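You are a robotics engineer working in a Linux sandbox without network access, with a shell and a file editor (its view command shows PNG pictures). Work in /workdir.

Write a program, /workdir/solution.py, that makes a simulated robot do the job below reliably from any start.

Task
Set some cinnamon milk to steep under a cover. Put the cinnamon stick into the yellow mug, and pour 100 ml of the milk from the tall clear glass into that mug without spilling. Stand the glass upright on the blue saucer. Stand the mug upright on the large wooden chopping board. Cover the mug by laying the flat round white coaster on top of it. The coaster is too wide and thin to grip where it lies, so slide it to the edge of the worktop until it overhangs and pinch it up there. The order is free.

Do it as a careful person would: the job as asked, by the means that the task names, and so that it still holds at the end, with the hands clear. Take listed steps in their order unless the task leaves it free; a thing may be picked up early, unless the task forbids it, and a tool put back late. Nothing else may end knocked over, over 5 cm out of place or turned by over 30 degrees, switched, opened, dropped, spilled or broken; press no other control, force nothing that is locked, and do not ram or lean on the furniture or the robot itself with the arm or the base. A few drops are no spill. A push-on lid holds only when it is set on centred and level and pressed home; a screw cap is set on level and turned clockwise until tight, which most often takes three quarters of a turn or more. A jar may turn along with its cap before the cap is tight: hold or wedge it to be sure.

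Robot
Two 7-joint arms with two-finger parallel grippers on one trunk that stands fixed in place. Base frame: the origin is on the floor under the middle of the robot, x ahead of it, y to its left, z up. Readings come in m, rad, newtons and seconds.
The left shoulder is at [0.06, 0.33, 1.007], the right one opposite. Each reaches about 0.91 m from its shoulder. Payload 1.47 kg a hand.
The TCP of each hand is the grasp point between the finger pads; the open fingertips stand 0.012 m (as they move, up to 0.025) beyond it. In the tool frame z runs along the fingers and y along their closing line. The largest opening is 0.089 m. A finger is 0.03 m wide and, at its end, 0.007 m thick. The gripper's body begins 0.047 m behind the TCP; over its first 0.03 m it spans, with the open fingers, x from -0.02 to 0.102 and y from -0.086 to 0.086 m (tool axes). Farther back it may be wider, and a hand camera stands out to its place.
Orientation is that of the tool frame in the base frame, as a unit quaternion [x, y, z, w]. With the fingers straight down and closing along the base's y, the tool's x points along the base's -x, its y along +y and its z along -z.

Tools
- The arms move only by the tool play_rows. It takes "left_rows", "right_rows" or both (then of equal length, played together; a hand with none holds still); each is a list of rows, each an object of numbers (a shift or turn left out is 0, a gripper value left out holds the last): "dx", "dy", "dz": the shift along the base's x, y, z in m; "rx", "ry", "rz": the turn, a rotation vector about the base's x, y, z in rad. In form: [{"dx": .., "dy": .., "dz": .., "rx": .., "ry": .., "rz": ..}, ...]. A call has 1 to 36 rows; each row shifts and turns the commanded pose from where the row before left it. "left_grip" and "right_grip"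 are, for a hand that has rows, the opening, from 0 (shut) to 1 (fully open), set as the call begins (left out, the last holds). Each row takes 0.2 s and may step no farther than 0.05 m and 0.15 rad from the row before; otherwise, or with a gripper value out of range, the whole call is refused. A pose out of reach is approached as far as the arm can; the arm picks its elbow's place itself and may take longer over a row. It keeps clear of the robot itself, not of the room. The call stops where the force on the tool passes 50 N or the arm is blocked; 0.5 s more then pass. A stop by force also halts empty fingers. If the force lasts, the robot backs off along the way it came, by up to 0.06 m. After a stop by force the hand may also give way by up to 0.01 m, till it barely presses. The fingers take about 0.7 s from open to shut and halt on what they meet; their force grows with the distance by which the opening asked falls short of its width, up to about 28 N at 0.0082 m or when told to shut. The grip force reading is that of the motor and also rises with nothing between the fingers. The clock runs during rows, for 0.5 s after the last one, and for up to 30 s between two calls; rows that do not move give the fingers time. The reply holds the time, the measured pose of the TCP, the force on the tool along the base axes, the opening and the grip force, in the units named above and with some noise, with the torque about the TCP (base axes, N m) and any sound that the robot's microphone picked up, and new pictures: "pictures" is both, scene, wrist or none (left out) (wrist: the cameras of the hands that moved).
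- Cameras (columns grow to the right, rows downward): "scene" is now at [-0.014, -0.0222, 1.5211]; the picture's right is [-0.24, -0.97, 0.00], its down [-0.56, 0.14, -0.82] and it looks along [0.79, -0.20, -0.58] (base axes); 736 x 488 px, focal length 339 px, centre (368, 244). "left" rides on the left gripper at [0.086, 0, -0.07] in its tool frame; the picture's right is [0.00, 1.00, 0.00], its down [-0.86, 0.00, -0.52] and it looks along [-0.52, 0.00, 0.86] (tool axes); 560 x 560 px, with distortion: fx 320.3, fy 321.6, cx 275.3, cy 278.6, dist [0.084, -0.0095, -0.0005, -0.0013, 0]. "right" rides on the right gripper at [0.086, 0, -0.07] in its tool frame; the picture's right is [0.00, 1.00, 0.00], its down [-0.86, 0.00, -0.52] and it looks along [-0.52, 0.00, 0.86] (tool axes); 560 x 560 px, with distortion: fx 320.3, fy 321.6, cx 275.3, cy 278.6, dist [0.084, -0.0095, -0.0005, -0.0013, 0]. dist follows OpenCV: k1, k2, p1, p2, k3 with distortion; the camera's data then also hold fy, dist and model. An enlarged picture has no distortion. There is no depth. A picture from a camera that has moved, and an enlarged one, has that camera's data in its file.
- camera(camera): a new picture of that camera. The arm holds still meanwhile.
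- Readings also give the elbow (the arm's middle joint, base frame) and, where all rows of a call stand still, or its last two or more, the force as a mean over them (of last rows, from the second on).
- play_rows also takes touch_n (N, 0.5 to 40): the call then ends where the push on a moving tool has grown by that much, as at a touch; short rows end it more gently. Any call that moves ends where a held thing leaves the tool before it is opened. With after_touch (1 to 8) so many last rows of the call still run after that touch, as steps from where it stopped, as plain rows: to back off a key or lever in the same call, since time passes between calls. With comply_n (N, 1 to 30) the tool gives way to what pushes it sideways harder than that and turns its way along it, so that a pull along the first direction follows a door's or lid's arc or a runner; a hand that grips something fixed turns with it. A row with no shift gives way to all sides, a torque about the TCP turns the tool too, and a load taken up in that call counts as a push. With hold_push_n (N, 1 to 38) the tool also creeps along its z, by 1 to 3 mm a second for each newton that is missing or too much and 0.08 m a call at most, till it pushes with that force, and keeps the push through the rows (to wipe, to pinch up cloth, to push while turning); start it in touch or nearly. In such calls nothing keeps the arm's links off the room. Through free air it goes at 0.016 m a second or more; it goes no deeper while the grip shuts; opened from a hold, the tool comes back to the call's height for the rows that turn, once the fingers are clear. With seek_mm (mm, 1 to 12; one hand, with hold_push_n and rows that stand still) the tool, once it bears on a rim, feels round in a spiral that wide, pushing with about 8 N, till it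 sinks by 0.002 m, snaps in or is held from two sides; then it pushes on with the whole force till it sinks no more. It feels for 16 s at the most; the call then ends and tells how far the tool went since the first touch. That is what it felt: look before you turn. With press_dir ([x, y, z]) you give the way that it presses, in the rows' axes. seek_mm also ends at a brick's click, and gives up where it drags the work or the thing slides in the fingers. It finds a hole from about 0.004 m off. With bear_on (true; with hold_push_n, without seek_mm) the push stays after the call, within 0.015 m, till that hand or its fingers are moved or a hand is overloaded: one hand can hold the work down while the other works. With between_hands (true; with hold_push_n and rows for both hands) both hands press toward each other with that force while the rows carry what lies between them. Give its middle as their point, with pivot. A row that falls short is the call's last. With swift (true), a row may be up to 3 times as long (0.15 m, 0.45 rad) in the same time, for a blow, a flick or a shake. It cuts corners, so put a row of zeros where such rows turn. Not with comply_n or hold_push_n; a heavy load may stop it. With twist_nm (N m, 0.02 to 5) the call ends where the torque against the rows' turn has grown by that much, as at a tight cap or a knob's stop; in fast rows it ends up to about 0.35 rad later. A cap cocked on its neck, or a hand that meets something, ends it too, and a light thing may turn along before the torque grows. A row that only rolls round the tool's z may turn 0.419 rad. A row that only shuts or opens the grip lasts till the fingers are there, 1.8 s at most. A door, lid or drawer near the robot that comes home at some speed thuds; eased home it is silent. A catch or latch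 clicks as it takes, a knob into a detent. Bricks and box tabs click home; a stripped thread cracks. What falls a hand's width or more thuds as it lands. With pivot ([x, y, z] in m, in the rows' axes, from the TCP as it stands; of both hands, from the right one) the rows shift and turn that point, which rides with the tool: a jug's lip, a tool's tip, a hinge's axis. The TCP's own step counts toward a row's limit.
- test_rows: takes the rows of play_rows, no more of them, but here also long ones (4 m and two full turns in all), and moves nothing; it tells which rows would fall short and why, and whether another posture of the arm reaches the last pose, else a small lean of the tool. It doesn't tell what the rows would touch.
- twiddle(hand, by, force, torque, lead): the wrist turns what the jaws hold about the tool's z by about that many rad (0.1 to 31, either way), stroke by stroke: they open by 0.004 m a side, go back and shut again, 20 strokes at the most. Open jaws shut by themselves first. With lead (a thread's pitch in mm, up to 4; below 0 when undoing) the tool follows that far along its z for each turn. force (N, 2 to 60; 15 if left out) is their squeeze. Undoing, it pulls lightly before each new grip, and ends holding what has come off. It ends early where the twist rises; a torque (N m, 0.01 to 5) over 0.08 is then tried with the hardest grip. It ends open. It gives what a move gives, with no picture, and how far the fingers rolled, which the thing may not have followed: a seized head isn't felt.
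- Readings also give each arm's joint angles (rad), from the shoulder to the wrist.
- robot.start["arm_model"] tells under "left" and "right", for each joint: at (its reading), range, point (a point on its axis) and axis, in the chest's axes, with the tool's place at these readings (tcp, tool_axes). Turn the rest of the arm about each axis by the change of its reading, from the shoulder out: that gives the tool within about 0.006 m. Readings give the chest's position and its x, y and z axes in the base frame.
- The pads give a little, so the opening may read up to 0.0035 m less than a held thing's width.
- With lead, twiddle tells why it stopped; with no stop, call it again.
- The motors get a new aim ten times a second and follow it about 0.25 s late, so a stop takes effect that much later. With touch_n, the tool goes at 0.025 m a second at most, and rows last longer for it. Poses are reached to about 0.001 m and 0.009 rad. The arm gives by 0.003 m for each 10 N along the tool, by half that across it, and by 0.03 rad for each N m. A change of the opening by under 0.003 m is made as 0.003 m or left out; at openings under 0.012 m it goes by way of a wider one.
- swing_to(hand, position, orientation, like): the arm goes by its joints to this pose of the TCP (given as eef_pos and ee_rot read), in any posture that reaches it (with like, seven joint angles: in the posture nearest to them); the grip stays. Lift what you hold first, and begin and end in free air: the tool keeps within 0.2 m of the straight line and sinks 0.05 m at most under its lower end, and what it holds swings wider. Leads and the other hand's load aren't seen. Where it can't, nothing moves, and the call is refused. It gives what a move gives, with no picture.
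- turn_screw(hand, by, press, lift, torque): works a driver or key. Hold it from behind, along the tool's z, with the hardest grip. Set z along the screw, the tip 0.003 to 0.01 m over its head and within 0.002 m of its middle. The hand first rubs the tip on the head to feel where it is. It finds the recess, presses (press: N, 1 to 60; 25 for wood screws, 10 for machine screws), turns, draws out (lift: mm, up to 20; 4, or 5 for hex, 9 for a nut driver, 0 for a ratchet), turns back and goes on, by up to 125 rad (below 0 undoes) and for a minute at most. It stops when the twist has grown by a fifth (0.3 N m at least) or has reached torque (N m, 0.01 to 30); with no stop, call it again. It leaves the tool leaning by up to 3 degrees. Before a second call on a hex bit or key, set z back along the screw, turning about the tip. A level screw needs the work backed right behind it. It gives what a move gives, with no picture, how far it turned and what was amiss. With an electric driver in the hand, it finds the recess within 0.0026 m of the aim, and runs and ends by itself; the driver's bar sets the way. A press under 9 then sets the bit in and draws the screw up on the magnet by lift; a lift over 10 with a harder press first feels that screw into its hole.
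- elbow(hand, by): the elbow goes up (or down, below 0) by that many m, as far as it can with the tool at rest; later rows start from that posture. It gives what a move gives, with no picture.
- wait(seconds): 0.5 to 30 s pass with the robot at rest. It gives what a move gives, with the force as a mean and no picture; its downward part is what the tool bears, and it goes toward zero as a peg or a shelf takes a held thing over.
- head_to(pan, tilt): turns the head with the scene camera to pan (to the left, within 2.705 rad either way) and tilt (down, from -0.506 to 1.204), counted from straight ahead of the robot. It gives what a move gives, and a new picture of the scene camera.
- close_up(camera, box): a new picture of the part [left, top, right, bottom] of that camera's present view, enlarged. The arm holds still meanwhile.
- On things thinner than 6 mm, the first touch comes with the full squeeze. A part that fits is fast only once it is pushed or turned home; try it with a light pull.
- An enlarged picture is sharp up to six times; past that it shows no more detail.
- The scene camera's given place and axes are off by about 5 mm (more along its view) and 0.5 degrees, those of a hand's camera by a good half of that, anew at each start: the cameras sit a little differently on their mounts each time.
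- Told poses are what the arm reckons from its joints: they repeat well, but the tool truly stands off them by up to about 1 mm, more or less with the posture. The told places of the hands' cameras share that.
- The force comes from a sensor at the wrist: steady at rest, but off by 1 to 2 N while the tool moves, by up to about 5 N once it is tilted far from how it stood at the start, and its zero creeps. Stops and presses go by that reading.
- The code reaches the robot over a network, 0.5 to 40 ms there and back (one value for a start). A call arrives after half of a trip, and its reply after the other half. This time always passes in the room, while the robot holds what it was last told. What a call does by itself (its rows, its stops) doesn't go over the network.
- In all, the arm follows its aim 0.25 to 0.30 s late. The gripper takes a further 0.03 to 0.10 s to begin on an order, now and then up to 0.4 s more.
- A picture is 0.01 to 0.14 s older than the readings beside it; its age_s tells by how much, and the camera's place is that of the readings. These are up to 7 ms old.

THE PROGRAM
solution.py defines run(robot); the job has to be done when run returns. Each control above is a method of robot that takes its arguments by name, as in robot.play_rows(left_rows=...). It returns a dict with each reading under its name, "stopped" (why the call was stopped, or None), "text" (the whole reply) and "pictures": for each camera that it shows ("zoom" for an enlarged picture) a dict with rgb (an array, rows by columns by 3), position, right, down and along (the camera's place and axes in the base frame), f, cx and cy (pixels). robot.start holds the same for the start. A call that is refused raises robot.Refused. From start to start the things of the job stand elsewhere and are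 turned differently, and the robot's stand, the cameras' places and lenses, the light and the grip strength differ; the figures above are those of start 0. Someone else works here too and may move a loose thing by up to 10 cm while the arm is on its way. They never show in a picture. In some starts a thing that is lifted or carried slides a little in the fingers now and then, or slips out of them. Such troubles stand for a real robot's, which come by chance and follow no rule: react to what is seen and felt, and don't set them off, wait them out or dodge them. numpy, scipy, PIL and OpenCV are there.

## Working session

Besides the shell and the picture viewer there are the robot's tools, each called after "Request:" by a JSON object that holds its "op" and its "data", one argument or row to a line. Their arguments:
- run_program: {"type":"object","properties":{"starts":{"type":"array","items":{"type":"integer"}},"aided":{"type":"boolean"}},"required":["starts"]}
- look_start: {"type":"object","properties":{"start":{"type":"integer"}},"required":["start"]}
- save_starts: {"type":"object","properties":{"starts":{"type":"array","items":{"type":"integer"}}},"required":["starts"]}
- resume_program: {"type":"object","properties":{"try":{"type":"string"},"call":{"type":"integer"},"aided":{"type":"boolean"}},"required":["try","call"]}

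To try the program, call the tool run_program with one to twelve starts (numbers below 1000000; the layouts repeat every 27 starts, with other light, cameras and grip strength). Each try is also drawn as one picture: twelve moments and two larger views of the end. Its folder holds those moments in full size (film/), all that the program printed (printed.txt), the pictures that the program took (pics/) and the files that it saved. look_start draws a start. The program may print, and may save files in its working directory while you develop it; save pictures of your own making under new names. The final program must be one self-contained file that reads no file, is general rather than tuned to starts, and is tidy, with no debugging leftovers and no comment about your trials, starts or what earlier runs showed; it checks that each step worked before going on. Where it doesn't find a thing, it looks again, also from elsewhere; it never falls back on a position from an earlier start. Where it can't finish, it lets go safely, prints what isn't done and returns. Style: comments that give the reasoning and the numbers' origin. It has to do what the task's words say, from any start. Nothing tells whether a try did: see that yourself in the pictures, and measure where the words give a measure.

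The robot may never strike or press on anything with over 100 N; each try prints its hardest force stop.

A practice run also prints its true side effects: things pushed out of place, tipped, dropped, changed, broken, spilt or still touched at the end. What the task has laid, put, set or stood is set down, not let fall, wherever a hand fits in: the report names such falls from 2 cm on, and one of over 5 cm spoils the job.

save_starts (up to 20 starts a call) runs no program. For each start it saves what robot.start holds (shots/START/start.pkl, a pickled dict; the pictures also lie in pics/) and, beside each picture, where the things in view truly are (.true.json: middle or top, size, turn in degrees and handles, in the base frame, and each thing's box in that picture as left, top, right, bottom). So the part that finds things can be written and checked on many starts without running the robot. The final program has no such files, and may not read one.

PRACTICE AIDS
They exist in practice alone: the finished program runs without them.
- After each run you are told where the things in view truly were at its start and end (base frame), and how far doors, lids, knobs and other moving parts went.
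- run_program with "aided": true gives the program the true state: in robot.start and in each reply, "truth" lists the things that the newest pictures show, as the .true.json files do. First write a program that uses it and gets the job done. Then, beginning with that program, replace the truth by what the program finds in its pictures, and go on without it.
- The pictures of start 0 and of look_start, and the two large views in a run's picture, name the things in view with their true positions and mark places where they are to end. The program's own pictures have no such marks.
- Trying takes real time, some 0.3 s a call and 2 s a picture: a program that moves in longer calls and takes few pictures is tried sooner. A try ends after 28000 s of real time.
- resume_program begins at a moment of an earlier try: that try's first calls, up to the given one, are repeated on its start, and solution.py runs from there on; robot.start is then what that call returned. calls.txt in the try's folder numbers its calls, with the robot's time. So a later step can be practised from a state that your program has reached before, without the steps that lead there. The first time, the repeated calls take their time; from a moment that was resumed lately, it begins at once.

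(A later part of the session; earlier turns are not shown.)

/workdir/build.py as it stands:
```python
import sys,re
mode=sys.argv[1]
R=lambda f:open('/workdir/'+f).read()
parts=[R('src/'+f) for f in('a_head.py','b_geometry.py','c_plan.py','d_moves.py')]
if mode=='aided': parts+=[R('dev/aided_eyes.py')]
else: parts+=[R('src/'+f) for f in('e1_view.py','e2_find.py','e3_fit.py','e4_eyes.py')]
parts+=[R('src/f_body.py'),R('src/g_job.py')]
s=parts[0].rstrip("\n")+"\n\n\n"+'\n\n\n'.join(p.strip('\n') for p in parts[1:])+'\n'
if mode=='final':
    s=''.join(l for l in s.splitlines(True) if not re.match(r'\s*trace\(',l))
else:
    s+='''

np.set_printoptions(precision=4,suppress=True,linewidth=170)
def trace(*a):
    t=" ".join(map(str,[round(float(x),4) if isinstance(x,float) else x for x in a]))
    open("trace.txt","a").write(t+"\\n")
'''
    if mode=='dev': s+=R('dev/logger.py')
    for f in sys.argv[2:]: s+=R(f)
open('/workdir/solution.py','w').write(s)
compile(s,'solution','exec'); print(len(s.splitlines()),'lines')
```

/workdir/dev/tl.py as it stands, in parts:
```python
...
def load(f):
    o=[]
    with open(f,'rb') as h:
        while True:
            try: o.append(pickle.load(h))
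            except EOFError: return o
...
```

```bash
cd /workdir; diff -ru dev/src_046 src | grep -v '^Only'
```

```text
diff -ru dev/src_046/a_head.py src/a_head.py
--- dev/src_046/a_head.py	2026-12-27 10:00:44.596217996 +0000
+++ src/a_head.py	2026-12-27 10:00:44.623698627 +0000
@@ -23,6 +23,7 @@
 
 # The sizes of the kitchen's things: their known outer sizes, and details from enlarged pictures.
 TOP, TOP_THICKNESS, TOP_WIDTH = 0.91, 0.028, 1.18       # the worktop
+TOP_TINT = np.array([1.0, 0.965, 0.92])                 # its colour, as the mean over many cameras
 BOARD_SIZE, BOARD_HEIGHT = (0.45, 0.32), 0.018
 MUG_HEIGHT, MUG_RADIUS, MUG_INNER, MUG_FLOOR = 0.092, 0.041, 0.0355, 0.006
 HANDLE_REACH, HANDLE_LOW, HANDLE_HIGH = 0.076, 0.012, 0.081
diff -ru dev/src_046/e1_view.py src/e1_view.py
--- dev/src_046/e1_view.py	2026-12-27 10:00:44.596234116 +0000
+++ src/e1_view.py	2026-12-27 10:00:44.622348345 +0000
@@ -15,6 +15,10 @@
         self.clear = np.pad(np.ones(np.subtract(self.rgb.shape[:2], 6), np.float32), 3)
         self.error = 0.006, 0.01        # of the camera's place and axes, as told for the head's
 
+    def balance(self, gains):
+        """Take a colour cast out. Glare is white under any cast, so it is left as it is."""
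+        self.rgb *= gains + (1 - gains) * ramp(self.rgb.min(-1, keepdims=True), 215, 255)
+
     def project(self, points):
         """Pixel places of points; those beside or behind the camera land outside the picture."""
         local = (points - self.position) @ self.axes.T
diff -ru dev/src_046/e2_find.py src/e2_find.py
--- dev/src_046/e2_find.py	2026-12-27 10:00:44.596287346 +0000
+++ src/e2_find.py	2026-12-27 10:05:08.534651354 +0000
@@ -210,6 +210,18 @@
     return (is_brown(rgb) & covered & within).sum() * patch.cell ** 2 > 0.0001
 
 
+def colour_gains(view, patch, bare):
+    """How much bare worktop shows, and the gains for red, green and blue that give it its usual tint."""
+    rgb, covered = patch.seen_in(view, TOP)
+    light = rgb[bare & covered & is_light(rgb) & (rgb.max(-1) < 250)]
+    if len(light) * patch.cell ** 2 < 0.1:
+        return 0, np.ones(3)
+    # What else is light on it is warmer, so the less warm cells are its own.
+    low, high = np.percentile(warmth(light), (20, 50))
+    gains = TOP_TINT / light[(warmth(light) >= low) & (warmth(light) <= high)].mean(0)
+    return len(light), gains / gains.max()
+
+
 def worktop_middle(views, patch):
     """The place along the edge round which the most of the white top shows over the dark cupboards."""
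     votes = 0
diff -ru dev/src_046/e4_eyes.py src/e4_eyes.py
--- dev/src_046/e4_eyes.py	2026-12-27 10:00:44.596268596 +0000
+++ src/e4_eyes.py	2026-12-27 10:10:36.558353587 +0000
@@ -12,6 +12,7 @@
     def __init__(self, body):
         self.body, self.mounts, self.doubts = body, {}, {}
         self.shifts = {hand: (0.0, np.zeros(3)) for hand in HANDS}     # best fit so far, its shift
+        self.gains = {camera: (0, np.ones(3)) for camera in (*HANDS, "scene")}     # likewise
         pictures = body.readings["pictures"]
         for hand in HANDS:
             place, frame = body.pose(hand)
@@ -37,6 +38,15 @@
     def calibrated(self, hand):
         return self.shifts[hand][0] > 0.5
 
+    def balance(self, camera, views):
+        """Take a camera's colour cast out of its views, going by the one that showed most worktop yet."""
+        scene = self.scene
+        patch = Patch(scene.spot(scene.middle, 0.2), scene.facing, (0.18, TOP_WIDTH / 2), 0.02)
+        found = [colour_gains(view, patch, ~scene.on_board(patch.points, -0.02)) for view in views]
+        self.gains[camera] = max(self.gains[camera], *found, key=lambda pair: pair[0])
+        for view in views:
+            view.balance(self.gains[camera][1])
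+
     def hand_views(self, hand):
         """A new picture of a hand's camera, as views in the base's frame and in the tool's."""
         picture, width = self.body.picture(hand), self.body.width(hand)
@@ -60,6 +70,8 @@
                 [(x, side * (width / 2 + out), fingertip(width) + z) for x in (-0.017, 0.017)
                  for out, z in ((0.0, 0.001), (0.008, 0.001), (0.0, -0.07), (0.035, -0.07))]))
         view.error = (0.001 if self.calibrated(hand) else 0.005), 0.006
+        self.balance(hand, [view])
+        near.rgb = view.rgb
         return view, near
 
     def face(self, point):
@@ -186,6 +198,8 @@
         scene.middle = worktop_middle([whole for whole, _ in views],
                                       Patch(scene.spot(0.0, 0.0), scene.facing, (0.045, 1.2), 0.01))
         trace("middle", scene.middle)
+        self.balance("scene", [view for pair in views for view in pair])
+        trace("gains", self.gains["scene"])
         for name in FINDERS:
             sightings = [self.sight(whole, name, scene.spot(scene.middle, 0.25), (0.3, TOP_WIDTH / 2))
                          if name == "board" else self.sight(enlarged, name, tile, (0.3, 0.3))
@@ -232,7 +246,9 @@
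         sighting = self.sight_near(view, name, finder)
         if not sighting:
             foot, reach = scene.things[name].foot, 0.36 if name == "board" else 0.19
-            sighting = self.sight_near(self.head_views(Patch(foot, 0.0, (reach, reach), 0.01))[1], name)
+            _, enlarged = self.head_views(Patch(foot, 0.0, (reach, reach), 0.01))
+            self.balance("scene", [enlarged])
+            sighting = self.sight_near(enlarged, name)
         change = sighting and self.adopt(name, sighting)
         if name == "coaster":
             self.refine_edge(view, scene.things[name].foot)
```

```bash
cd /workdir; sleep 45; ls -la /tmp/w0.pkl /tmp/w1.pkl; cat src/e1_view.py src/e2_find.py
```

```text
-rw-r--r-- 1 agent agent 215043 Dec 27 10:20 /tmp/w1.pkl
# ---------------------------------------------------------------------------------------------
# Pictures
# ---------------------------------------------------------------------------------------------

class View:
    """A picture with its camera's place and lens; the shift corrects the place, in camera axes."""

    def __init__(self, picture, shift=(0.0, 0.0, 0.0)):
        self.rgb = picture["rgb"].astype(np.float32)
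        self.axes = np.array([picture["right"], picture["down"], picture["along"]], float)
        self.position = np.array(picture["position"], float) + shift @ self.axes
        self.focal = np.array([picture["f"], picture.get("fy", picture["f"])], float)
        self.centre = np.array([picture["cx"], picture["cy"]], float)
        self.distortion = picture.get("dist", (0.0,) * 5)
        self.clear = np.pad(np.ones(np.subtract(self.rgb.shape[:2], 6), np.float32), 3)
        self.error = 0.006, 0.01        # of the camera's place and axes, as told for the head's

    def balance(self, gains):
        """Take a colour cast out. Glare is white under any cast, so it is left as it is."""
        self.rgb *= gains + (1 - gains) * ramp(self.rgb.min(-1, keepdims=True), 215, 255)

    def project(self, points):
        """Pixel places of points; those beside or behind the camera land outside the picture."""
        local = (points - self.position) @ self.axes.T
        x, y = np.moveaxis(np.clip(local[..., :2] / np.maximum(local[..., 2:], 1e-6), -1.7, 1.7), -1, 0)
        k1, k2, p1, p2, k3 = self.distortion
        r = x * x + y * y
        gain = 1 + r * (k1 + r * (k2 + r * k3))
        return self.centre + self.focal * np.stack([x * gain + 2 * p1 * x * y + p2 * (r + 2 * x * x),
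                                                    y * gain + 2 * p2 * x * y + p1 * (r + 2 * y * y)], -1)

    def sample(self, image, pixels):
        """Values of an image at a one- or two-dimensional array of pixel places."""
        # The camera's data count from the picture's corner, OpenCV from the first pixel's middle.
        places = (pixels - 0.5).astype(np.float32).reshape(-1, pixels.shape[-2], 2)
        values = cv2.remap(image, places, None, cv2.INTER_LINEAR, borderMode=cv2.BORDER_REPLICATE)
        return values.reshape(pixels.shape[:-1] + image.shape[2:])

    def shows(self, pixels):
        return self.sample(self.clear, pixels) > 0.5

    def silhouette(self, points):
        """The pixels that a convex body with these points would cover."""
        hull = cv2.convexHull(np.round(self.project(points)).astype(np.int32))
        return cv2.fillConvexPoly(np.zeros_like(self.clear), hull, 1.0)

    def hide(self, balls):
        """Leave out of account whatever is seen behind these spheres."""
        for ball in balls:
            way = ball[:3] - self.position
            if way @ self.axes[2] > ball[3]:
                across = np.linalg.svd(way[None])[2][[1, 2, 0]]
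                self.clear *= 1 - self.silhouette(ball[:3] + circle(ball[3], 0.0, 12) @ across)


class Patch:
    """A level grid of points, onto which pictures are laid as if seen from straight above."""

    def __init__(self, middle, yaw, half_sizes, cell):
        self.middle, self.yaw, self.cell = at_height(middle, 0.0), yaw, cell
        along, across = (np.arange(-int(half / cell), int(half / cell) + 1) * cell for half in half_sizes)
        self.points = (self.middle + along[:, None, None] * heading(yaw)
                       + across[None, :, None] * heading(yaw + np.pi / 2))

    def seen_in(self, view, z):
        """The picture on this grid at a height, and which cells the picture covers."""
        pixels = view.project(self.points + UP * z)
        # Where a cell spans several pixels, they are averaged first.
        span = self.cell * view.focal[0] / np.linalg.norm(self.middle + UP * z - view.position)
        return view.sample(blurred(view.rgb, max(0.5, 0.4 * span)), pixels), view.shows(pixels)


def blurred(image, sigma):
    return cv2.GaussianBlur(image, (0, 0), sigma)


def ramp(values, low, high):
    return np.clip((values - low) / (high - low), 0, 1)


# Colours are compared as logarithms of ratios, which the light's strength does not change.
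# The 12 added to each keeps the grain of dark parts from counting as colour.

def lightness(rgb):
    return np.log(rgb.mean(-1) + 12)


def yellowness(rgb):
    """Up to 0.1 for the worktop, about 0.2 for the board, and 0.3 to 1.5 for the mug."""
    return np.maximum(np.log((np.minimum(rgb[..., 0], rgb[..., 1]) + 12) / (rgb[..., 2] + 12)), 0)


def redness(rgb):
    """Red over green: within 0.25 of zero for the mug, more for the stick."""
    return np.log((rgb[..., 0] + 12) / (rgb[..., 1] + 12))


def warmth(rgb):
    """Up to 0.18 for the worktop, 0.15 more for the board, about 1 for the stick, -1 for the saucer."""
    return np.log((rgb[..., 0] + 12) / (rgb[..., 2] + 12))


def is_light(rgb):
    """Half as bright as the worktop or more; the worktop is the brightest tenth of any picture."""
    grey = rgb.mean(-1)
    return grey > 0.5 * max(np.percentile(grey, 90), 150)


def is_brown(rgb):
    """Red over green over blue, unlike the mug (red equals green) and crimson (blue over green)."""
    return (redness(rgb) > 0.25) & (yellowness(rgb) > 0.2)


def edges(channel, covered, faintest):
    """Slopes down and across an image, scaled so that any edge well above the grain has length one."""
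    slopes = np.stack(np.gradient(blurred(channel, 0.8)), -1) * covered[..., None]
    squares = (slopes ** 2).sum(-1)
    grain = max(faintest, 2 * np.sqrt(np.median(squares[covered]))) if covered.any() else faintest
    return (slopes / np.sqrt(squares + grain ** 2)[..., None]).astype(np.float32)


# ---------------------------------------------------------------------------------------------
# Finding things that stand or lie on the worktop
# ---------------------------------------------------------------------------------------------

def correlate(image, kernel):
    return cv2.filter2D(image.astype(np.float32), -1, kernel.astype(np.float32),
                        borderType=cv2.BORDER_CONSTANT)


def polar_grid(radius, cell):
    steps = np.arange(-int(radius / cell) - 4, int(radius / cell) + 5) * cell
    return np.hypot(steps[:, None], steps), np.arctan2(steps, steps[:, None])


def ring_match(slopes, covered, radius, cell, rising=False, arc=None):
    """For each cell, how well edges run round it at a radius: 1 is perfect, 0 is chance.

    With "rising" the channel has to grow outward there; otherwise any step or line counts.
    "arc" limits the match to the half that faces that direction.
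    """
    distance, angle = polar_grid(radius, cell)
    weight = np.exp(-0.5 * ((distance - radius) / max(cell, 0.001)) ** 2)
    if arc is not None:
        weight *= np.cos(angle - arc) > 0
    weight /= weight.sum()
    a, b = slopes[..., 0], slopes[..., 1]
    if not rising:
        a, b, angle = a * a - b * b, 2 * a * b, 2 * angle
    match = correlate(a, weight * np.cos(angle)) + correlate(b, weight * np.sin(angle))
    # A ring that is partly out of view is judged by the rest, if that is most of it.
    return match / np.maximum(correlate(covered, weight), 0.6)


def band_mean(image, covered, inner, outer, cell):
    """For each cell, the image's mean between two radii round it."""
    distance, _ = polar_grid(outer, cell)
    band = (distance >= inner) & (distance <= outer)
    band = band / band.sum()
    return correlate(image * covered, band) / np.maximum(correlate(covered, band), 0.4)


def saucer_match(view, patch, z):
    rgb, covered = patch.seen_in(view, z + SAUCER_HEIGHT - 0.001)
    rim = ring_match(edges(warmth(rgb), covered, 0.06), covered, SAUCER_RADIUS, patch.cell, rising=True)
    return rim * ramp(band_mean(warmth(rgb) < -0.35, covered, 0.04, 0.06, patch.cell), 0.15, 0.4)


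def saucer_glimpse(view, patch, z):
    """For when the hand hides its rim: the disc that takes in all that is blue and nothing white."""
    rgb, covered = patch.seen_in(view, z + SAUCER_HEIGHT - 0.004)
    blue = covered & (warmth(rgb) < -0.3)
    # White that is seen through the glass may be the milk's gleam on its wall.
    plain = view.sample(view.clear, view.project(patch.points + UP * (z + SAUCER_HEIGHT - 0.004))) > 0.9
    white = plain & is_light(rgb) & (warmth(rgb) > -0.1)
    disc = polar_grid(SAUCER_RADIUS, patch.cell)[0] < SAUCER_RADIUS
    return correlate(1.0 * blue - white, disc) / max(blue.sum(), 0.1 * disc.sum())


def yellow_ring(rgb, covered, radius, cell):
    """For each cell, how much more yellow it is just outside a radius than within."""
    return (band_mean(yellowness(rgb), covered, radius, radius + 0.004, cell)
            - band_mean(yellowness(rgb), covered, 0, radius - 0.005, cell))


def mug_match(view, patch, z):
    """The mug is white inside, so its rim is a yellow ring whichever way one looks at it."""
    rgb, covered = patch.seen_in(view, z + MUG_HEIGHT)
    inner = ring_match(edges(yellowness(rgb), covered, 0.03), covered, MUG_INNER, patch.cell, rising=True)
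    # Any edge of the board is half such a ring, but wood is paler and redder than the rim all round.
    yellow = (yellowness(rgb) > 0.3) & (np.abs(redness(rgb)) < 0.25)
    return (inner * ramp(yellow_ring(rgb, covered, MUG_INNER, patch.cell), 0.04, 0.16)
            * ramp(band_mean(yellow, covered, MUG_INNER, MUG_INNER + 0.004, patch.cell), 0.3, 0.6))


def coaster_match(view, patch, z):
    """White on white, the coaster shows only by the thin shade beyond the edge of its top."""
    rgb, covered = patch.seen_in(view, z + COASTER_HEIGHT)
    slopes = edges(-lightness(rgb), covered, 0.003)
    edge, within = (0.7 * ring_match(slopes, covered, radius, patch.cell)
                    + 0.3 * ring_match(slopes, covered, radius, patch.cell, rising=True)
                    for radius in (COASTER_RADIUS, COASTER_RADIUS - 0.008))
    pale = (np.abs(warmth(rgb)) < 0.3) & is_light(rgb)
    return (edge - np.maximum(within, 0)) * ramp(band_mean(pale, covered, 0, 0.06, patch.cell), 0.45, 0.7)


def glass_match(view, patch, z):
    """The clear glass shows by the colourless ring of its rim and by the near half of its foot."""
    rgb, covered = patch.seen_in(view, z + GLASS_HEIGHT)
    rim = ring_match(edges(lightness(rgb), covered, 0.004), covered, GLASS_BORE[1], patch.cell)
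    rim *= ramp(yellow_ring(rgb, covered, GLASS_BORE[1], patch.cell), 0.35, 0.15)
    rgb, covered = patch.seen_in(view, z + 0.001)
    foot = ring_match(edges(lightness(rgb), covered, 0.004), covered, GLASS_BORE[0], patch.cell,
                      arc=bearing(view.position - patch.middle) - patch.yaw)
    return 0.7 * rim + 0.3 * foot


def peak(match, patch):
    """The place and value of a map's highest point, between the cells."""
    row, column = np.unravel_index(np.argmax(match), match.shape)
    around = np.s_[max(row - 2, 0):row + 3, max(column - 2, 0):column + 3]
    weight = np.maximum(match[around] - 0.8 * match[row, column], 0) + 1e-9
    return np.average(patch.points[around], axis=(0, 1), weights=weight), float(match[row, column])


# Each finder returns the best candidate as (place, yaw, score). "handicap" is taken off the score
# in each cell: much where the thing cannot be, a little away from where it was last seen.

def find_round(match, view, patch, z, handicap, _):
    place, score = peak(match(view, patch, z) - handicap, patch)
    return place, 0.0, score


def find_mug(view, patch, z, handicap, known_yaw):
    """The handle is where its line shows yellow outside the body, or else hidden by the body."""
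    place, score = peak(mug_match(view, patch, z) - handicap, patch)
    foot, yaws = at_height(place, z), np.arange(-180, 180, 2) * DEG
    yellow = blurred(np.minimum(view.rgb[..., 0], view.rgb[..., 1]) - view.rgb[..., 2], 0.7)
    full = np.median(view.sample(yellow, view.project(foot + circle(MUG_INNER + 0.002, MUG_HEIGHT, 40))))
    body = view.silhouette(foot + np.vstack([circle(MUG_RADIUS + 0.002, MUG_HEIGHT, 20),
                                             circle(MUG_RADIUS - 0.002, 0.0, 20)]))
    pixels = view.project(foot + np.array([[heading(yaw) * reach + UP * height
                                            for reach, height in HANDLE_LINE] for yaw in yaws]))
    votes = (ramp(view.sample(yellow, pixels), 0.55 * full, 0.95 * full + 1) - 0.4) * view.shows(pixels)
    votes = (votes * (1 - view.sample(body, pixels))).sum(1)
    if known_yaw is not None:
        votes += 0.3 * np.exp(5 * (np.cos(yaws - known_yaw) - 1))
    votes = sum(np.roll(votes, step) for step in range(-3, 4))
    return place, float(yaws[np.argmax(votes)]), score


def find_stick(view, patch, z, handicap, _):
    """A brown streak of the right size on light ground, darker than the board's grain."""
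    rgb, covered = patch.seen_in(view, z + STICK_HEIGHT * 0.6)
    count, labels, boxes, _ = cv2.connectedComponentsWithStats((is_brown(rgb) & covered).astype(np.uint8))
    light, level, best = is_light(rgb), lightness(rgb), (patch.middle, 0.0, 0.0)
    for label in range(1, count):
        if 0.4 < boxes[label, cv2.CC_STAT_AREA] * patch.cell ** 2 / (STICK_LENGTH * STICK_WIDTH) < 2.2:
            blob = labels == label
            points = patch.points[blob]
            axes = np.linalg.svd(points - points.mean(0), full_matrices=False)[2]
            low, high = (points @ axes.T).min(0), (points @ axes.T).max(0)
            fringe = (cv2.dilate(blob.astype(np.uint8), np.ones((13, 13))) > 0) & ~blob
            length, width, _ = high - low
            score = (ramp(abs(length - STICK_LENGTH), 0.018, 0.006) * ramp(width, 0.03, 0.02)
                     * ramp(level[fringe].mean() - level[blob].mean(), 0.2, 0.4)
                     * light[fringe].mean() - handicap[blob].mean())
            if score > best[2]:
                best = (low + high) / 2 @ axes, bearing(axes[0]), float(score)
    return best


def find_board(view, patch, z, handicap, known_yaw):
    """The rectangle that takes in all the light wood and none of the white top, even if part is hidden."""
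    rgb, covered = patch.seen_in(view, z + BOARD_HEIGHT * 0.7)
    warm = warmth(rgb)
    light = covered & is_light(rgb) & (warm > -0.15)
    if light.sum() < 50:
        return patch.middle, 0.0, 0.0
    # The least warm of the light cells tell the worktop's tint under this light and camera.
    excess = warm - min(np.percentile(warm[light], 20), 0.18)
    kinds = (2 * ramp(excess, 0.05, 0.12) - 1) * light * (excess < 0.5)
    distance, angle = polar_grid(np.hypot(*BOARD_SIZE) / 2, patch.cell)
    # Three tenths of the board have to be in view for a full score.
    enough = max(np.maximum(kinds, 0).sum(), 0.3 * np.prod(BOARD_SIZE) / patch.cell ** 2)

    def best_at(yaw):
        spans = distance * np.abs([np.cos(angle + patch.yaw - yaw), np.sin(angle + patch.yaw - yaw)])
        inside = np.prod([ramp(size / 2 - span, -patch.cell / 2, patch.cell / 2)
                          for size, span in zip(BOARD_SIZE, spans)], axis=0)
        place, score = peak(correlate(kinds, inside) / enough - handicap, patch)
        turned = 0.0 if known_yaw is None else abs(np.sin(yaw - known_yaw))
        return place, yaw, score - 0.3 * turned

    best = max(map(best_at, (known_yaw or 0.0) + np.arange(-90, 90, 10) * DEG), key=lambda found: found[2])
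    return max(map(best_at, best[1] + np.arange(-6, 7) * DEG), key=lambda found: found[2])


# For each thing: its finder, the cell to work in, its height, and the least score that is believed,
# halfway between its own and that of other things. A change of less than "slack" is not believed.
Finder = namedtuple("Finder", "find cell height least slack", defaults=(0.0,))
FINDERS = {"board": Finder(find_board, 0.005, BOARD_HEIGHT, 0.5),
           "saucer": Finder(partial(find_round, saucer_match), 0.0015, SAUCER_HEIGHT, 0.35),
           "mug": Finder(find_mug, 0.0012, MUG_HEIGHT, 0.4),
           "glass": Finder(partial(find_round, glass_match), 0.0012, GLASS_HEIGHT, 0.5),
           "coaster": Finder(partial(find_round, coaster_match), 0.0012, COASTER_HEIGHT, 0.33),
           "stick": Finder(find_stick, 0.0012, STICK_HEIGHT, 0.5)}

# Finders for looking past a held thing. The mug hides the board's corners; the glass bends the
# mug's outline by up to 0.013, and hides all but a sliver of the saucer.
PAST_HELD = {("mug", "board"): FINDERS["board"]._replace(slack=0.04),
             ("glass", "mug"): FINDERS["mug"]._replace(slack=0.016),
             ("glass", "saucer"): Finder(partial(find_round, saucer_glimpse), 0.002, SAUCER_HEIGHT,
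                                         least=0.5, slack=0.02)}

# To a level camera little but the coaster's overhang shows; that scores 0.3 or more, all else 0.2.
GRAZED_COASTER = FINDERS["coaster"]._replace(least=0.25)


def corners_in(view, board):
    """How many of the board's corners are in view; it takes three to place it."""
    corners = np.array([(x, y, 0) for x in (-0.5, 0.5) for y in (-0.5, 0.5)]) * (*BOARD_SIZE, 0)
    return view.shows(view.project(board.foot + corners @ turn(UP * board.yaw).T)).sum()


def stick_shows_in(view, mug):
    """Whether a square centimetre of brown is seen through the mug's mouth."""
    patch = Patch(mug, 0.0, (MUG_INNER, MUG_INNER), 0.001)
    rgb, covered = patch.seen_in(view, mug[2] + MUG_HEIGHT)
    within = flat(patch.points - mug) < MUG_INNER - 0.003
    return (is_brown(rgb) & covered & within).sum() * patch.cell ** 2 > 0.0001


def colour_gains(view, patch, bare):
    """How much bare worktop shows, and the gains for red, green and blue that give it its usual tint."""
    rgb, covered = patch.seen_in(view, TOP)
    light = rgb[bare & covered & is_light(rgb) & (rgb.max(-1) < 250)]
    if len(light) * patch.cell ** 2 < 0.1:
        return 0, np.ones(3)
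    # What else is light on it is warmer, so the less warm cells are its own.
    low, high = np.percentile(warmth(light), (20, 50))
    gains = TOP_TINT / light[(warmth(light) >= low) & (warmth(light) <= high)].mean(0)
    return len(light), gains / gains.max()


def worktop_middle(views, patch):
    """The place along the edge round which the most of the white top shows over the dark cupboards."""
    votes = 0
    for view in views:
        rgb, covered = patch.seen_in(view, TOP - TOP_THICKNESS)
        before, _, behind = (part.mean(0) for part in np.array_split(lightness(rgb), 3))
        votes += np.where(behind - before > 0.6, 1, -1) * covered.all(0)
    sums = np.convolve(votes, np.ones(int(TOP_WIDTH / patch.cell)), "same")
    return float(patch.points[0, sums == sums.max()].mean(0) @ heading(patch.yaw + np.pi / 2))


def front_edge(view, z, patch, facings):
    """The longest straight line with light behind it and dark before it: (facing, distance, length)."""
    rgb, covered = patch.seen_in(view, z)
    slopes = edges(lightness(rgb), covered, 0.15)
    strong = (slopes ** 2).sum(-1) > 0.1
    slopes, points = slopes[strong] @ turn(UP * patch.yaw)[:2, :2].T, patch.points[strong]
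    best = (0.0, 0.0, 0.0)
    for facing in facings:
        votes = np.maximum(slopes @ heading(facing)[:2], 0) ** 6
        distances = points @ heading(facing)
        sums, bins = np.histogram(distances, np.arange(0.2, 0.9, patch.cell), weights=votes)
        sums = np.convolve(sums, (0.25, 0.5, 0.25), "same")
        near = np.abs(distances - bins[np.argmax(sums)] - patch.cell / 2) < 2.5 * patch.cell
        if sums.max() * patch.cell > best[2]:
            best = facing, float(np.average(distances[near], weights=votes[near])), sums.max() * patch.cell
    return best

ls: cannot access '/tmp/w0.pkl': No such file or directory
```

```bash
cd /workdir; cat src/e4_eyes.py
```

```text
# ---------------------------------------------------------------------------------------------
# Looking
# ---------------------------------------------------------------------------------------------

# "doubt" is how far off the place that was seen may be.
Sighting = namedtuple("Sighting", "thing score doubt")


class Eyes:
    """Takes pictures and keeps the scene up to date with them."""

    def __init__(self, body):
        self.body, self.mounts, self.doubts = body, {}, {}
        self.shifts = {hand: (0.0, np.zeros(3)) for hand in HANDS}     # best fit so far, its shift
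        self.gains = {camera: (0, np.ones(3)) for camera in (*HANDS, "scene")}     # likewise
        pictures = body.readings["pictures"]
        for hand in HANDS:
            place, frame = body.pose(hand)
            self.mounts[hand] = {axis: pictures[hand][axis] @ frame for axis in ("right", "down", "along")}
            self.mounts[hand]["position"] = (pictures[hand]["position"] - place) @ frame
        self.scene = self.find_worktop(pictures["scene"])

    def find_worktop(self, picture):
        """The head sees the worktop's white front face, so the outline is that face's lower edge."""
        for pan in (0.0, 0.7, -0.7, None):
            facing, edge, length = front_edge(View(picture), TOP - TOP_THICKNESS,
                                              Patch((0.5, 0.0), 0.0, (0.5, 0.9), 0.005),
                                              np.arange(-70, 71) * DEG)
            trace("edge", facing / DEG, edge, length)
            if length > 0.3:
                return Scene(facing, edge)
            if pan is not None:
                picture = self.body.call("head_to", pan=pan, tilt=0.8)["pictures"]["scene"]
        raise Trouble("the worktop's edge is not to be seen")

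    # ----- taking pictures -----

    def calibrated(self, hand):
        return self.shifts[hand][0] > 0.5

    def balance(self, camera, views):
        """Take a camera's colour cast out of its views, going by the one that showed most worktop yet."""
        scene = self.scene
        patch = Patch(scene.spot(scene.middle, 0.2), scene.facing, (0.18, TOP_WIDTH / 2), 0.02)
        found = [colour_gains(view, patch, ~scene.on_board(patch.points, -0.02)) for view in views]
        self.gains[camera] = max(self.gains[camera], *found, key=lambda pair: pair[0])
        for view in views:
            view.balance(self.gains[camera][1])

    def hand_views(self, hand):
        """A new picture of a hand's camera, as views in the base's frame and in the tool's."""
        picture, width = self.body.picture(hand), self.body.width(hand)
        mounted = {**picture, **self.mounts[hand]}
        # The camera's told place strays from the tool's by 0.003, and it is the tool that has to
        # meet the things, so the camera is placed by its mount on the tool.
        place, frame = self.body.pose(hand)
        picture = {**picture, **{key: frame @ vector for key, vector in self.mounts[hand].items()}}
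        picture["position"] += place
        if width > OPEN - 0.002 and self.shifts[hand][0] < 0.7:
            shift, fit = camera_shift(View(mounted))
            trace("shift", hand, shift, fit)
            if fit > max(self.shifts[hand][0], 0.4):
                self.shifts[hand] = fit, shift
        view, near = View(picture, self.shifts[hand][1]), View(mounted, self.shifts[hand][1])
        # The gripper's white body, which begins 0.047 behind the TCP, fills the bottom of the picture.
        near.clear[int(near.project(np.array([0.03, 0.0, -0.045]))[1]):] = 0
        view.clear = near.clear.copy()
        for side in (-1, 1):
            view.clear *= 1 - near.silhouette(np.array(
                [(x, side * (width / 2 + out), fingertip(width) + z) for x in (-0.017, 0.017)
                 for out, z in ((0.0, 0.001), (0.008, 0.001), (0.0, -0.07), (0.035, -0.07))]))
        view.error = (0.001 if self.calibrated(hand) else 0.005), 0.006
        self.balance(hand, [view])
        near.rgb = view.rgb
        return view, near

    def face(self, point):
        """Turn the head to a point of the worktop, and return its picture."""
        way = at_height(point, TOP) - HEAD
        tilt = min(np.arctan2(-way[2], flat(way)), 1.2)
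        return self.body.call("head_to", pan=bearing(way), tilt=tilt)["pictures"]["scene"]

    def head_views(self, patch):
        """The head's picture toward a patch of the worktop, whole and enlarged."""
        whole = View(self.face(patch.middle))
        # In the whole picture the robot's white arms would pass for the worktop.
        for hand, arm in self.body.arms.items():
            place, _, points, axes = arm.forward(self.body.joints(hand)[None])
            centres, radii = arm_spheres(arm, points, axes)
            chain = np.vstack([points[0, :6], place])
            whole.hide(spheres(centres[0, 3:], radii[3:] + 0.01))
            whole.hide(spheres(np.linspace(chain[:-1], chain[1:], 5), 0.07))
        pixels = whole.project(patch.points[::5, ::5] + UP * (TOP + 0.04)).reshape(-1, 2)
        box = np.clip([pixels.min(0), pixels.max(0)], 0, whole.rgb.shape[1::-1]).astype(int)
        enlarged = self.body.call("close_up", camera="scene", box=box.ravel().tolist())["pictures"]["zoom"]
        return whole, View(enlarged)

    # ----- reading them -----

    def handicap(self, view, name, patch, z):
        """What is taken off a thing's score in each cell of a patch, if it is to rest at a height."""
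        scene = self.scene
        # Nothing rests with its middle before the edge, or could be reached 0.52 behind it.
        ruled_out = np.abs(patch.points @ scene.inward - scene.edge - 0.255) > 0.265
        ruled_out |= ~scene.within_ends(patch.points, -0.02) | (scene.ground(name, patch.points) != z)
        # The mouth of the mug or the glass passes for a wider ring that lies further down.
        for other in ("mug", "glass"):
            if name in ("coaster", "glass") and name != other and scene.knows(other) and z < TOP + 0.05:
                ray = scene.things[other].foot + UP * FINDERS[other].height - view.position
                ghost = view.position + ray * (z + FINDERS[name].height - view.position[2]) / ray[2]
                ruled_out |= flat(patch.points - ghost) < 0.02
        if name not in scene.things:
            return 1.0 * ruled_out
        return ruled_out + 0.08 * ramp(flat(patch.points - scene.things[name].foot), 0, 0.1)

    def sight(self, view, name, middle, half_sizes, finder=None):
        """The best candidate for a thing on a patch of the worktop, or None if there is none to believe."""
        scene, finder = self.scene, finder or FINDERS[name]
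        patch, known = Patch(middle, scene.facing, half_sizes, finder.cell), scene.things.get(name)
        (place, yaw, score), z = max(
            ((finder.find(view, patch, z, self.handicap(view, name, patch, z), known and known.yaw), z)
             for z in np.unique(scene.ground(name, patch.points))), key=lambda found: found[0][2])
        way = at_height(place, z + finder.height) - view.position
        distance = np.linalg.norm(way)
        doubt = (view.error[0] + view.error[1] * distance) * distance / max(-way[2], 1e-3)
        trace("  sight", name, score, doubt, place, z)
        if score < finder.least:
            return None
        unmoved = known and flat(place - known.foot) < finder.slack
        return Sighting(known if unmoved else Thing(at_height(place, z), yaw), score, doubt)

    def sight_near(self, view, name, finder=None):
        """Someone may have moved a thing by 0.10 since it was last seen."""
        reach = 0.11 + (0.25 if name == "board" else 0.08)
        return self.sight(view, name, self.scene.things[name].foot, (reach, reach), finder)

    def adopt(self, name, sighting):
        """Take a sighting over, unless it only agrees with a much sharper one. Returns the change."""
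        known, doubt = self.scene.things.get(name), self.doubts.get(name, 1.0)
        change = flat(sighting.thing.foot - known.foot) if known else 1.0
        self.scene.missing.discard(name)
        if sighting.doubt > 1.5 * doubt and change < 1.5 * (sighting.doubt + doubt):
            return 0.0
        self.scene.things[name], self.doubts[name] = sighting.thing, sighting.doubt
        return change

    def expect(self, name, thing):
        """Note where the robot itself has put a thing, until a look tells better."""
        self.scene.things[name], self.doubts[name] = thing, 0.01

    def take_in(self, view, names, anywhere=()):
        """Update the things that clearly show in a hand's view, and return their names.

        Those listed as "anywhere" are looked for all over the view, the others near their places.
        """
        scene, seen = self.scene, set()
        for name in names:
            if name in anywhere:
                aim = view.position + view.axes[2] * (TOP - view.position[2]) / view.axes[2, 2]
                sighting = self.sight(view, name, aim + scene.inward * (0.24 - scene.depth(aim)),
                                      (0.45, 0.6) if name == "board" else (0.33, 0.4))
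            elif view.shows(view.project(scene.things[name].foot[None] + UP * FINDERS[name].height)):
                sighting = self.sight_near(view, name)
            else:
                continue
            excess = sighting.score - FINDERS[name].least if sighting else 0.0
            if excess < 0.08 or sighting.doubt > 0.02:
                continue
            if name == "board" and corners_in(view, sighting.thing) < 3:
                continue
            # A thing that is partly hidden scores less, and its place may be off by 0.017.
            self.adopt(name, sighting._replace(doubt=sighting.doubt + 0.012 * ramp(excess, 0.4, 0.15)))
            seen.add(name)
        if "mug" in seen and stick_shows_in(view, scene.things["mug"].foot):
            scene.spice()
            seen.add("stick")
        if "coaster" in seen and scene.covered():
            seen |= {"mug"}
        return seen

    def refine_edge(self, view, near):
        """From over the worktop, its outline is the top's own edge, and sharper than the head saw it."""
        scene = self.scene
        if scene.depth(view.position) > 0.02:
            patch = Patch(near - scene.inward * scene.depth(near), scene.facing, (0.03, 0.22), 0.002)
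            _, edge, length = front_edge(view, TOP, patch, [scene.facing])
            trace("  edge", edge, length)
            if length > 0.06:
                scene.edge = edge

    # ----- what the job asks for -----

    def survey(self):
        """Look along the whole worktop with the head. Returns the names of the things that are seen."""
        scene, seen = self.scene, set()
        tiles = [scene.spot(along, 0.22) for along in (-0.6, -0.2, 0.2, 0.6)]
        views = [self.head_views(Patch(tile, scene.facing, (0.28, 0.29), 0.01)) for tile in tiles]
        scene.middle = worktop_middle([whole for whole, _ in views],
                                      Patch(scene.spot(0.0, 0.0), scene.facing, (0.045, 1.2), 0.01))
        trace("middle", scene.middle)
        self.balance("scene", [view for pair in views for view in pair])
        trace("gains", self.gains["scene"])
        for name in FINDERS:
            sightings = [self.sight(whole, name, scene.spot(scene.middle, 0.25), (0.3, TOP_WIDTH / 2))
                         if name == "board" else self.sight(enlarged, name, tile, (0.3, 0.3))
                         for tile, (whole, enlarged) in zip(tiles, views)]
            if any(sightings) and not (name == "stick" and scene.spiced):
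                self.adopt(name, max(filter(None, sightings), key=lambda sighting: sighting.score))
                seen.add(name)
        self.face(scene.spot(scene.middle, 0.2))
        return seen

    def look_round(self, hand, wanted=()):
        """Take in all that an empty hand's camera shows; the wanted things may be anywhere."""
        names = [name for name in FINDERS if name in wanted or name in self.scene.things]
        return self.take_in(self.hand_views(hand)[0], names, wanted)

    def hide_held(self, view, near, hand, name, grip):
        """Leave out what is behind the held mug or the milk, and trust less what is behind glass."""
        def behind(radius, heights):
            ring = circle(radius, 0.0, 16)
            hull = np.vstack([ring, ring + np.outer(np.broadcast_to(heights, 16), UP)])
            return near.silhouette(hull @ grip.frame.T + grip.foot)

        if name == "mug":
            view.clear *= 1 - behind(MUG_RADIUS, MUG_HEIGHT)
        elif name == "glass":
            # The milk stays level as the glass tips; 0.008 allows for 20 ml more than is reckoned.
            up = (self.body.pose(hand)[1] @ grip.frame)[2]
            levels = level_of(self.scene.milk) + 0.008 - circle(GLASS_BORE[0], 0.0, 16) @ up / up[2]
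            view.clear *= 1 - behind(GLASS_BORE[1], np.clip(levels, 0.0, GLASS_HEIGHT))
            view.clear *= 1 - 0.3 * behind(GLASS_RADIUS + 0.001, GLASS_HEIGHT)

    def look_at(self, hand, name, held=None):
        """Look for a thing near its place, with the head if the hand's camera does not show it.

        Returns by how much its place has changed, or None if neither camera shows it. "held" is
        the name of what the hand holds and the grip on it.
        """
        scene, finder = self.scene, PAST_HELD.get((held and held[0], name), FINDERS[name])
        view, near = self.hand_views(hand)
        if held:
            self.hide_held(view, near, hand, *held)
        elif name == "coaster" and view.axes[2, 2] > -0.5:
            finder = GRAZED_COASTER
        sighting = self.sight_near(view, name, finder)
        if not sighting:
            foot, reach = scene.things[name].foot, 0.36 if name == "board" else 0.19
            _, enlarged = self.head_views(Patch(foot, 0.0, (reach, reach), 0.01))
            self.balance("scene", [enlarged])
            sighting = self.sight_near(enlarged, name)
        change = sighting and self.adopt(name, sighting)
        if name == "coaster":
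            self.refine_edge(view, scene.things[name].foot)
        if not held:
            self.take_in(view, [other for other in FINDERS if other != name and other in scene.things])
            if name == "mug" and stick_shows_in(view, scene.things["mug"].foot):
                scene.spice()
        return change

    def gauge(self, hand):
        """Measure the milk in the glass that stands before a hand. Returns whether it showed."""
        scene = self.scene
        volume, match = milk_in_glass(self.hand_views(hand)[0], scene.things["glass"].foot)
        trace("gauge", volume, match)
        # The milk's edge matches by 0.55 or more, other lines in the glass by 0.45 at most.
        if match > 0.48:
            scene.filled, scene.milk = scene.filled or volume, volume
        return match > 0.48

    def seat(self, hand, name, grip):
        """How a held vessel sits in the fingers, or None if its rim does not show."""
        seated, share = seat_in_fingers(self.hand_views(hand)[1], name, grip)
        trace("  seat", name, share, (seated.foot - grip.foot) @ grip.frame, turn_between(grip.frame, seated.frame)[1] / DEG)
        return seated if share > 0.3 else None
```

```bash
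cd /workdir/dev; export OMP_NUM_THREADS=1; for i in $(seq 50); do [ -f /tmp/w0.pkl ] && break; sleep 10; done; ls /tmp/w0.pkl; cat > t97.py <<'E'
import pickle,numpy as np,os
R=[r for p in (0,1) if os.path.exists('/tmp/w%d.pkl'%p) for r in pickle.load(open('/tmp/w%d.pkl'%p,'rb'))]
least=dict(board=.5,saucer=.35,mug=.4,glass=.5,coaster=.33,stick=.5)
for name in least:
    for on in (0,1):
        rows=[r for r in R if r[3]==name and r[2]==on]
        tol=0.04 if name=='board' else 0.02
        t=np.array([r[4] for r in rows if r[5]<tol]); f=np.array([r[4] for r in rows if r[5]>=tol])
        print(name,on,'n',len(rows),'true>=least',(t>=least[name]).sum(),'true>=+.08',(t>=least[name]+.08).sum(),'median',np.round(np.median(t),2),'false>=least',(f>=least[name]).sum(),'false>=+.08',(f>=least[name]+.08).sum(),'max false',np.round(np.sort(f)[-3:],2))
for on in (0,1):
    rows=[r for r in R if r[3]=='in mug' and r[2]==on]
    print('in mug',on,{(a,b):sum(1 for r in rows if r[4]==a and r[5]==b) for a in (0,1) for b in (0,1)})
E
python t97.py
```

```text
/tmp/w0.pkl
board 0 n 419 true>=least 136 true>=+.08 120 median 0.72 false>=least 79 false>=+.08 64 max false [0.96 0.96 0.97]
board 1 n 419 true>=least 139 true>=+.08 127 median 0.74 false>=least 66 false>=+.08 51 max false [0.96 0.98 0.99]
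saucer 0 n 419 true>=least 199 true>=+.08 192 median 0.74 false>=least 9 false>=+.08 5 max false [0.47 0.47 0.49]
saucer 1 n 419 true>=least 201 true>=+.08 189 median 0.74 false>=least 10 false>=+.08 4 max false [0.47 0.47 0.49]
mug 0 n 419 true>=least 137 true>=+.08 133 median 0.88 false>=least 3 false>=+.08 0 max false [0.41 0.41 0.45]
mug 1 n 419 true>=least 145 true>=+.08 141 median 0.88 false>=least 9 false>=+.08 1 max false [0.45 0.45 0.5 ]
glass 0 n 419 true>=least 171 true>=+.08 149 median 0.73 false>=least 12 false>=+.08 4 max false [0.66 0.71 0.71]
glass 1 n 419 true>=least 170 true>=+.08 149 median 0.72 false>=least 12 false>=+.08 4 max false [0.65 0.7  0.74]
coaster 0 n 419 true>=least 141 true>=+.08 124 median 0.53 false>=least 30 false>=+.08 16 max false [0.63 0.63 0.65]
coaster 1 n 419 true>=least 139 true>=+.08 124 median 0.55 false>=least 41 false>=+.08 24 max false [0.63 0.65 0.68]
stick 0 n 419 true>=least 87 true>=+.08 87 median 0.94 false>=least 6 false>=+.08 5 max false [0.95 0.98 0.99]
stick 1 n 419 true>=least 89 true>=+.08 88 median 0.94 false>=least 2 false>=+.08 0 max false [0.5  0.57 0.58]
in mug 0 {(0, 0): 164, (0, 1): 215, (1, 0): 0, (1, 1): 40}
in mug 1 {(0, 0): 164, (0, 1): 218, (1, 0): 0, (1, 1): 37}
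```

```bash
cd /workdir/dev; cat > t98.py <<'E'
import pickle,numpy as np,os
R=[r for p in (0,1) for r in pickle.load(open('/tmp/w%d.pkl'%p,'rb'))]
least=dict(board=.5,saucer=.35,mug=.4,glass=.5,coaster=.33,stick=.5)
D={(r[0],r[3],r[2]):r for r in R}
for (i,n,on),r in D.items():
    if on: continue
    b=D[i,n,1]
    if n=='in mug':
        if r[4]!=b[4]: print(i,n,np.round(r[1],2),r[4],b[4])
        continue
    tol=0.04 if n=='board' else 0.02
    s=lambda r:(r[4]>=least[n])*(1 if r[5]<tol else -1)
    if s(b)<s(r) and n!='board': print(i,n,np.round(r[1],2),np.round(r[4:],3),np.round(b[4:],3))
E
python t98.py; cat tl.py; cat t40.py | head -60
```

```text
036_116:14 coaster [0.13 0.07] [0.308 0.001] [0.611 0.238]
036_116:19 coaster [0.13 0.07] [0.461 0.003] [0.684 0.244]
037_141:34 coaster [-0.12 -0.06] [0.324 0.483] [0.333 0.483]
038_148:14 coaster [0.09 0.04] [0.222 0.091] [0.599 0.3  ]
038_148:19 coaster [0.09 0.04] [0.308 0.27 ] [0.524 0.27 ]
039_154:47 mug [0.11 0.08] [0.396 0.263] [0.448 0.262]
039_154:47 in mug [0.11 0.08] 1.0 0.0
042_168:28 coaster [0.09 0.05] [0.229 0.65 ] [0.406 0.488]
042_168:56 mug [0.09 0.05] [0.278 0.134] [0.432 0.235]
042_168:56 in mug [0.09 0.05] 1.0 0.0
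044_184:64 mug [0.1  0.05] [0.347 0.27 ] [0.452 0.402]
045_201:17 coaster [0.16 0.08] [0.216 0.086] [0.426 0.26 ]
045_201:22 coaster [0.16 0.08] [0.078 0.595] [0.501 0.329]
045_201:23 mug [0.16 0.08] [0.    0.262] [0.501 0.643]
046_212:80 mug [-0.08 -0.02] [0.371 0.098] [0.434 0.099]
046_212:80 stick [-0.08 -0.02] [0. 9.] [0.57 9.  ]
038_147:19 stick [-0.09 -0.06] [0.    0.554] [0.578 0.554]
039_148:14 coaster [0.09 0.04] [0.226 0.09 ] [0.618 0.299]
039_148:19 coaster [0.09 0.04] [0.294 0.271] [0.513 0.271]
039_148:38 glass [0.08 0.04] [0.507 0.007] [0.499 0.007]
039_159:43 mug [0.07 0.05] [0.1   0.176] [0.434 0.094]
039_159:44 in mug [0.07 0.05] 1.0 0.0
043_178:22 saucer [-0.11 -0.07] [0.348 0.899] [0.35  0.899]
046_219:15 coaster [0.21 0.14] [0.355 0.001] [0.437 0.214]
046_219:22 coaster [0.21 0.14] [0.166 0.565] [0.477 0.334]
exec(open('t40.py').read().split("if __name__")[0])
def load(f):
    o=[]
    with open(f,'rb') as h:
        while True:
            try: o.append(pickle.load(h))
            except EOFError: return o
def offset(rs):
    ds=np.arange(-8,8,0.01); ll=np.zeros_like(ds)
    for r in rs:
        t=r['truth']
        if not t: continue
        ll+=-np.maximum(np.abs(r['told']/DEG+ds-t['tilt'])-0.5,0)**2/(2*0.05**2)
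    w=np.exp(ll-ll.max()); return (w*ds).sum()/w.sum(),ll.max()
# replay the logged "moved" looks
exec(open('vis.py').read())
import re
class FB:
    def __init__(s,r): s.r=r
    def picture(s,h): return s.r['pic']
    def width(s,h): return s.r['widths'][h]
    def pose(s,h): return s.r['poses'][h]
def eyes_for(r):
    e=Eyes.__new__(Eyes); e.gains=dict(r.get('gains') or {c:(0,np.ones(3)) for c in('left','right','scene')}); e.body=FB(r); e.doubts=dict(r['doubts']); e.shifts=dict(r['shifts']); h=r['cam']; p,f=r['poses'][h if h in HANDS else 'left']
    e.mounts={h:{a:np.array(r['pic'][a])@f for a in('right','down','along')}}; e.mounts[h]['position']=(r['pic']['position']-p)@f
    e.scene=Scene(*r['edge']); e.scene.things={n:Thing(*t) for n,t in r['prior'].items()}
    e.scene.middle=true_scene(int(r['run'].split('start')[1]))[0].middle
    return e
if __name__=='__main__':
  out=[]
  def trace(*a):
    if a[0]=='  sight': out.append(a)
  for pat in sys.argv[1:]:
    milk={}
    for r in looks(pat):
        if 'moved' not in r['stack'] or r['cam'] not in HANDS: continue
        if r['run'] not in milk:
            g=re.findall(r'^gauge (\S+) (\S+)',open('../runs/'+r['run']+'/trace.txt').read(),re.M); milk[r['run']]=next((float(a) for a,b in g if float(b)>.48),160)
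        e=eyes_for(r); held=r['name']; tgt={'mug':'board','stick':'mug','coaster':'mug','glass':'saucer' if 'deliver' in r['stack'] else 'mug'}[held]
        e.scene.milk=milk[r['run']]-(100 if tgt=='saucer' else 0)
        class NoHead(Exception): pass
        def hv(p): raise NoHead
        e.head_views=hv; out.clear(); before=e.scene.things[tgt].foot
        try: ch=e.look_at(r['cam'],tgt,(held,Grip(*r['grip'])))
        except NoHead: ch=None
        t=r['T'].get(tgt); a=out[0]
        print(r['id'],held,'->',tgt,'knee' if 'pour' in r['stack'] else '','score %.2f'%a[2],'raw err %s'%(t and round(1000*flat(a[4]-t.foot))),'prior err %s'%(t and round(1000*flat(before-t.foot))),'change',ch if ch is None else round(1000*ch))
```

```bash
cd /workdir; python build.py dev && python -c "import ast;ast.parse(open('solution.py').read())"; cat dev/summ.sh
```

```text
2484 lines
#!/bin/bash
# summary of runs: troubles, doses
for d in /workdir/runs/$1_start*; do echo "$(basename $d): $(grep -c . $d/calls.txt) calls | $(cat $d/printed.txt | tr '\n' ' ' | cut -c1-400)"; done
```

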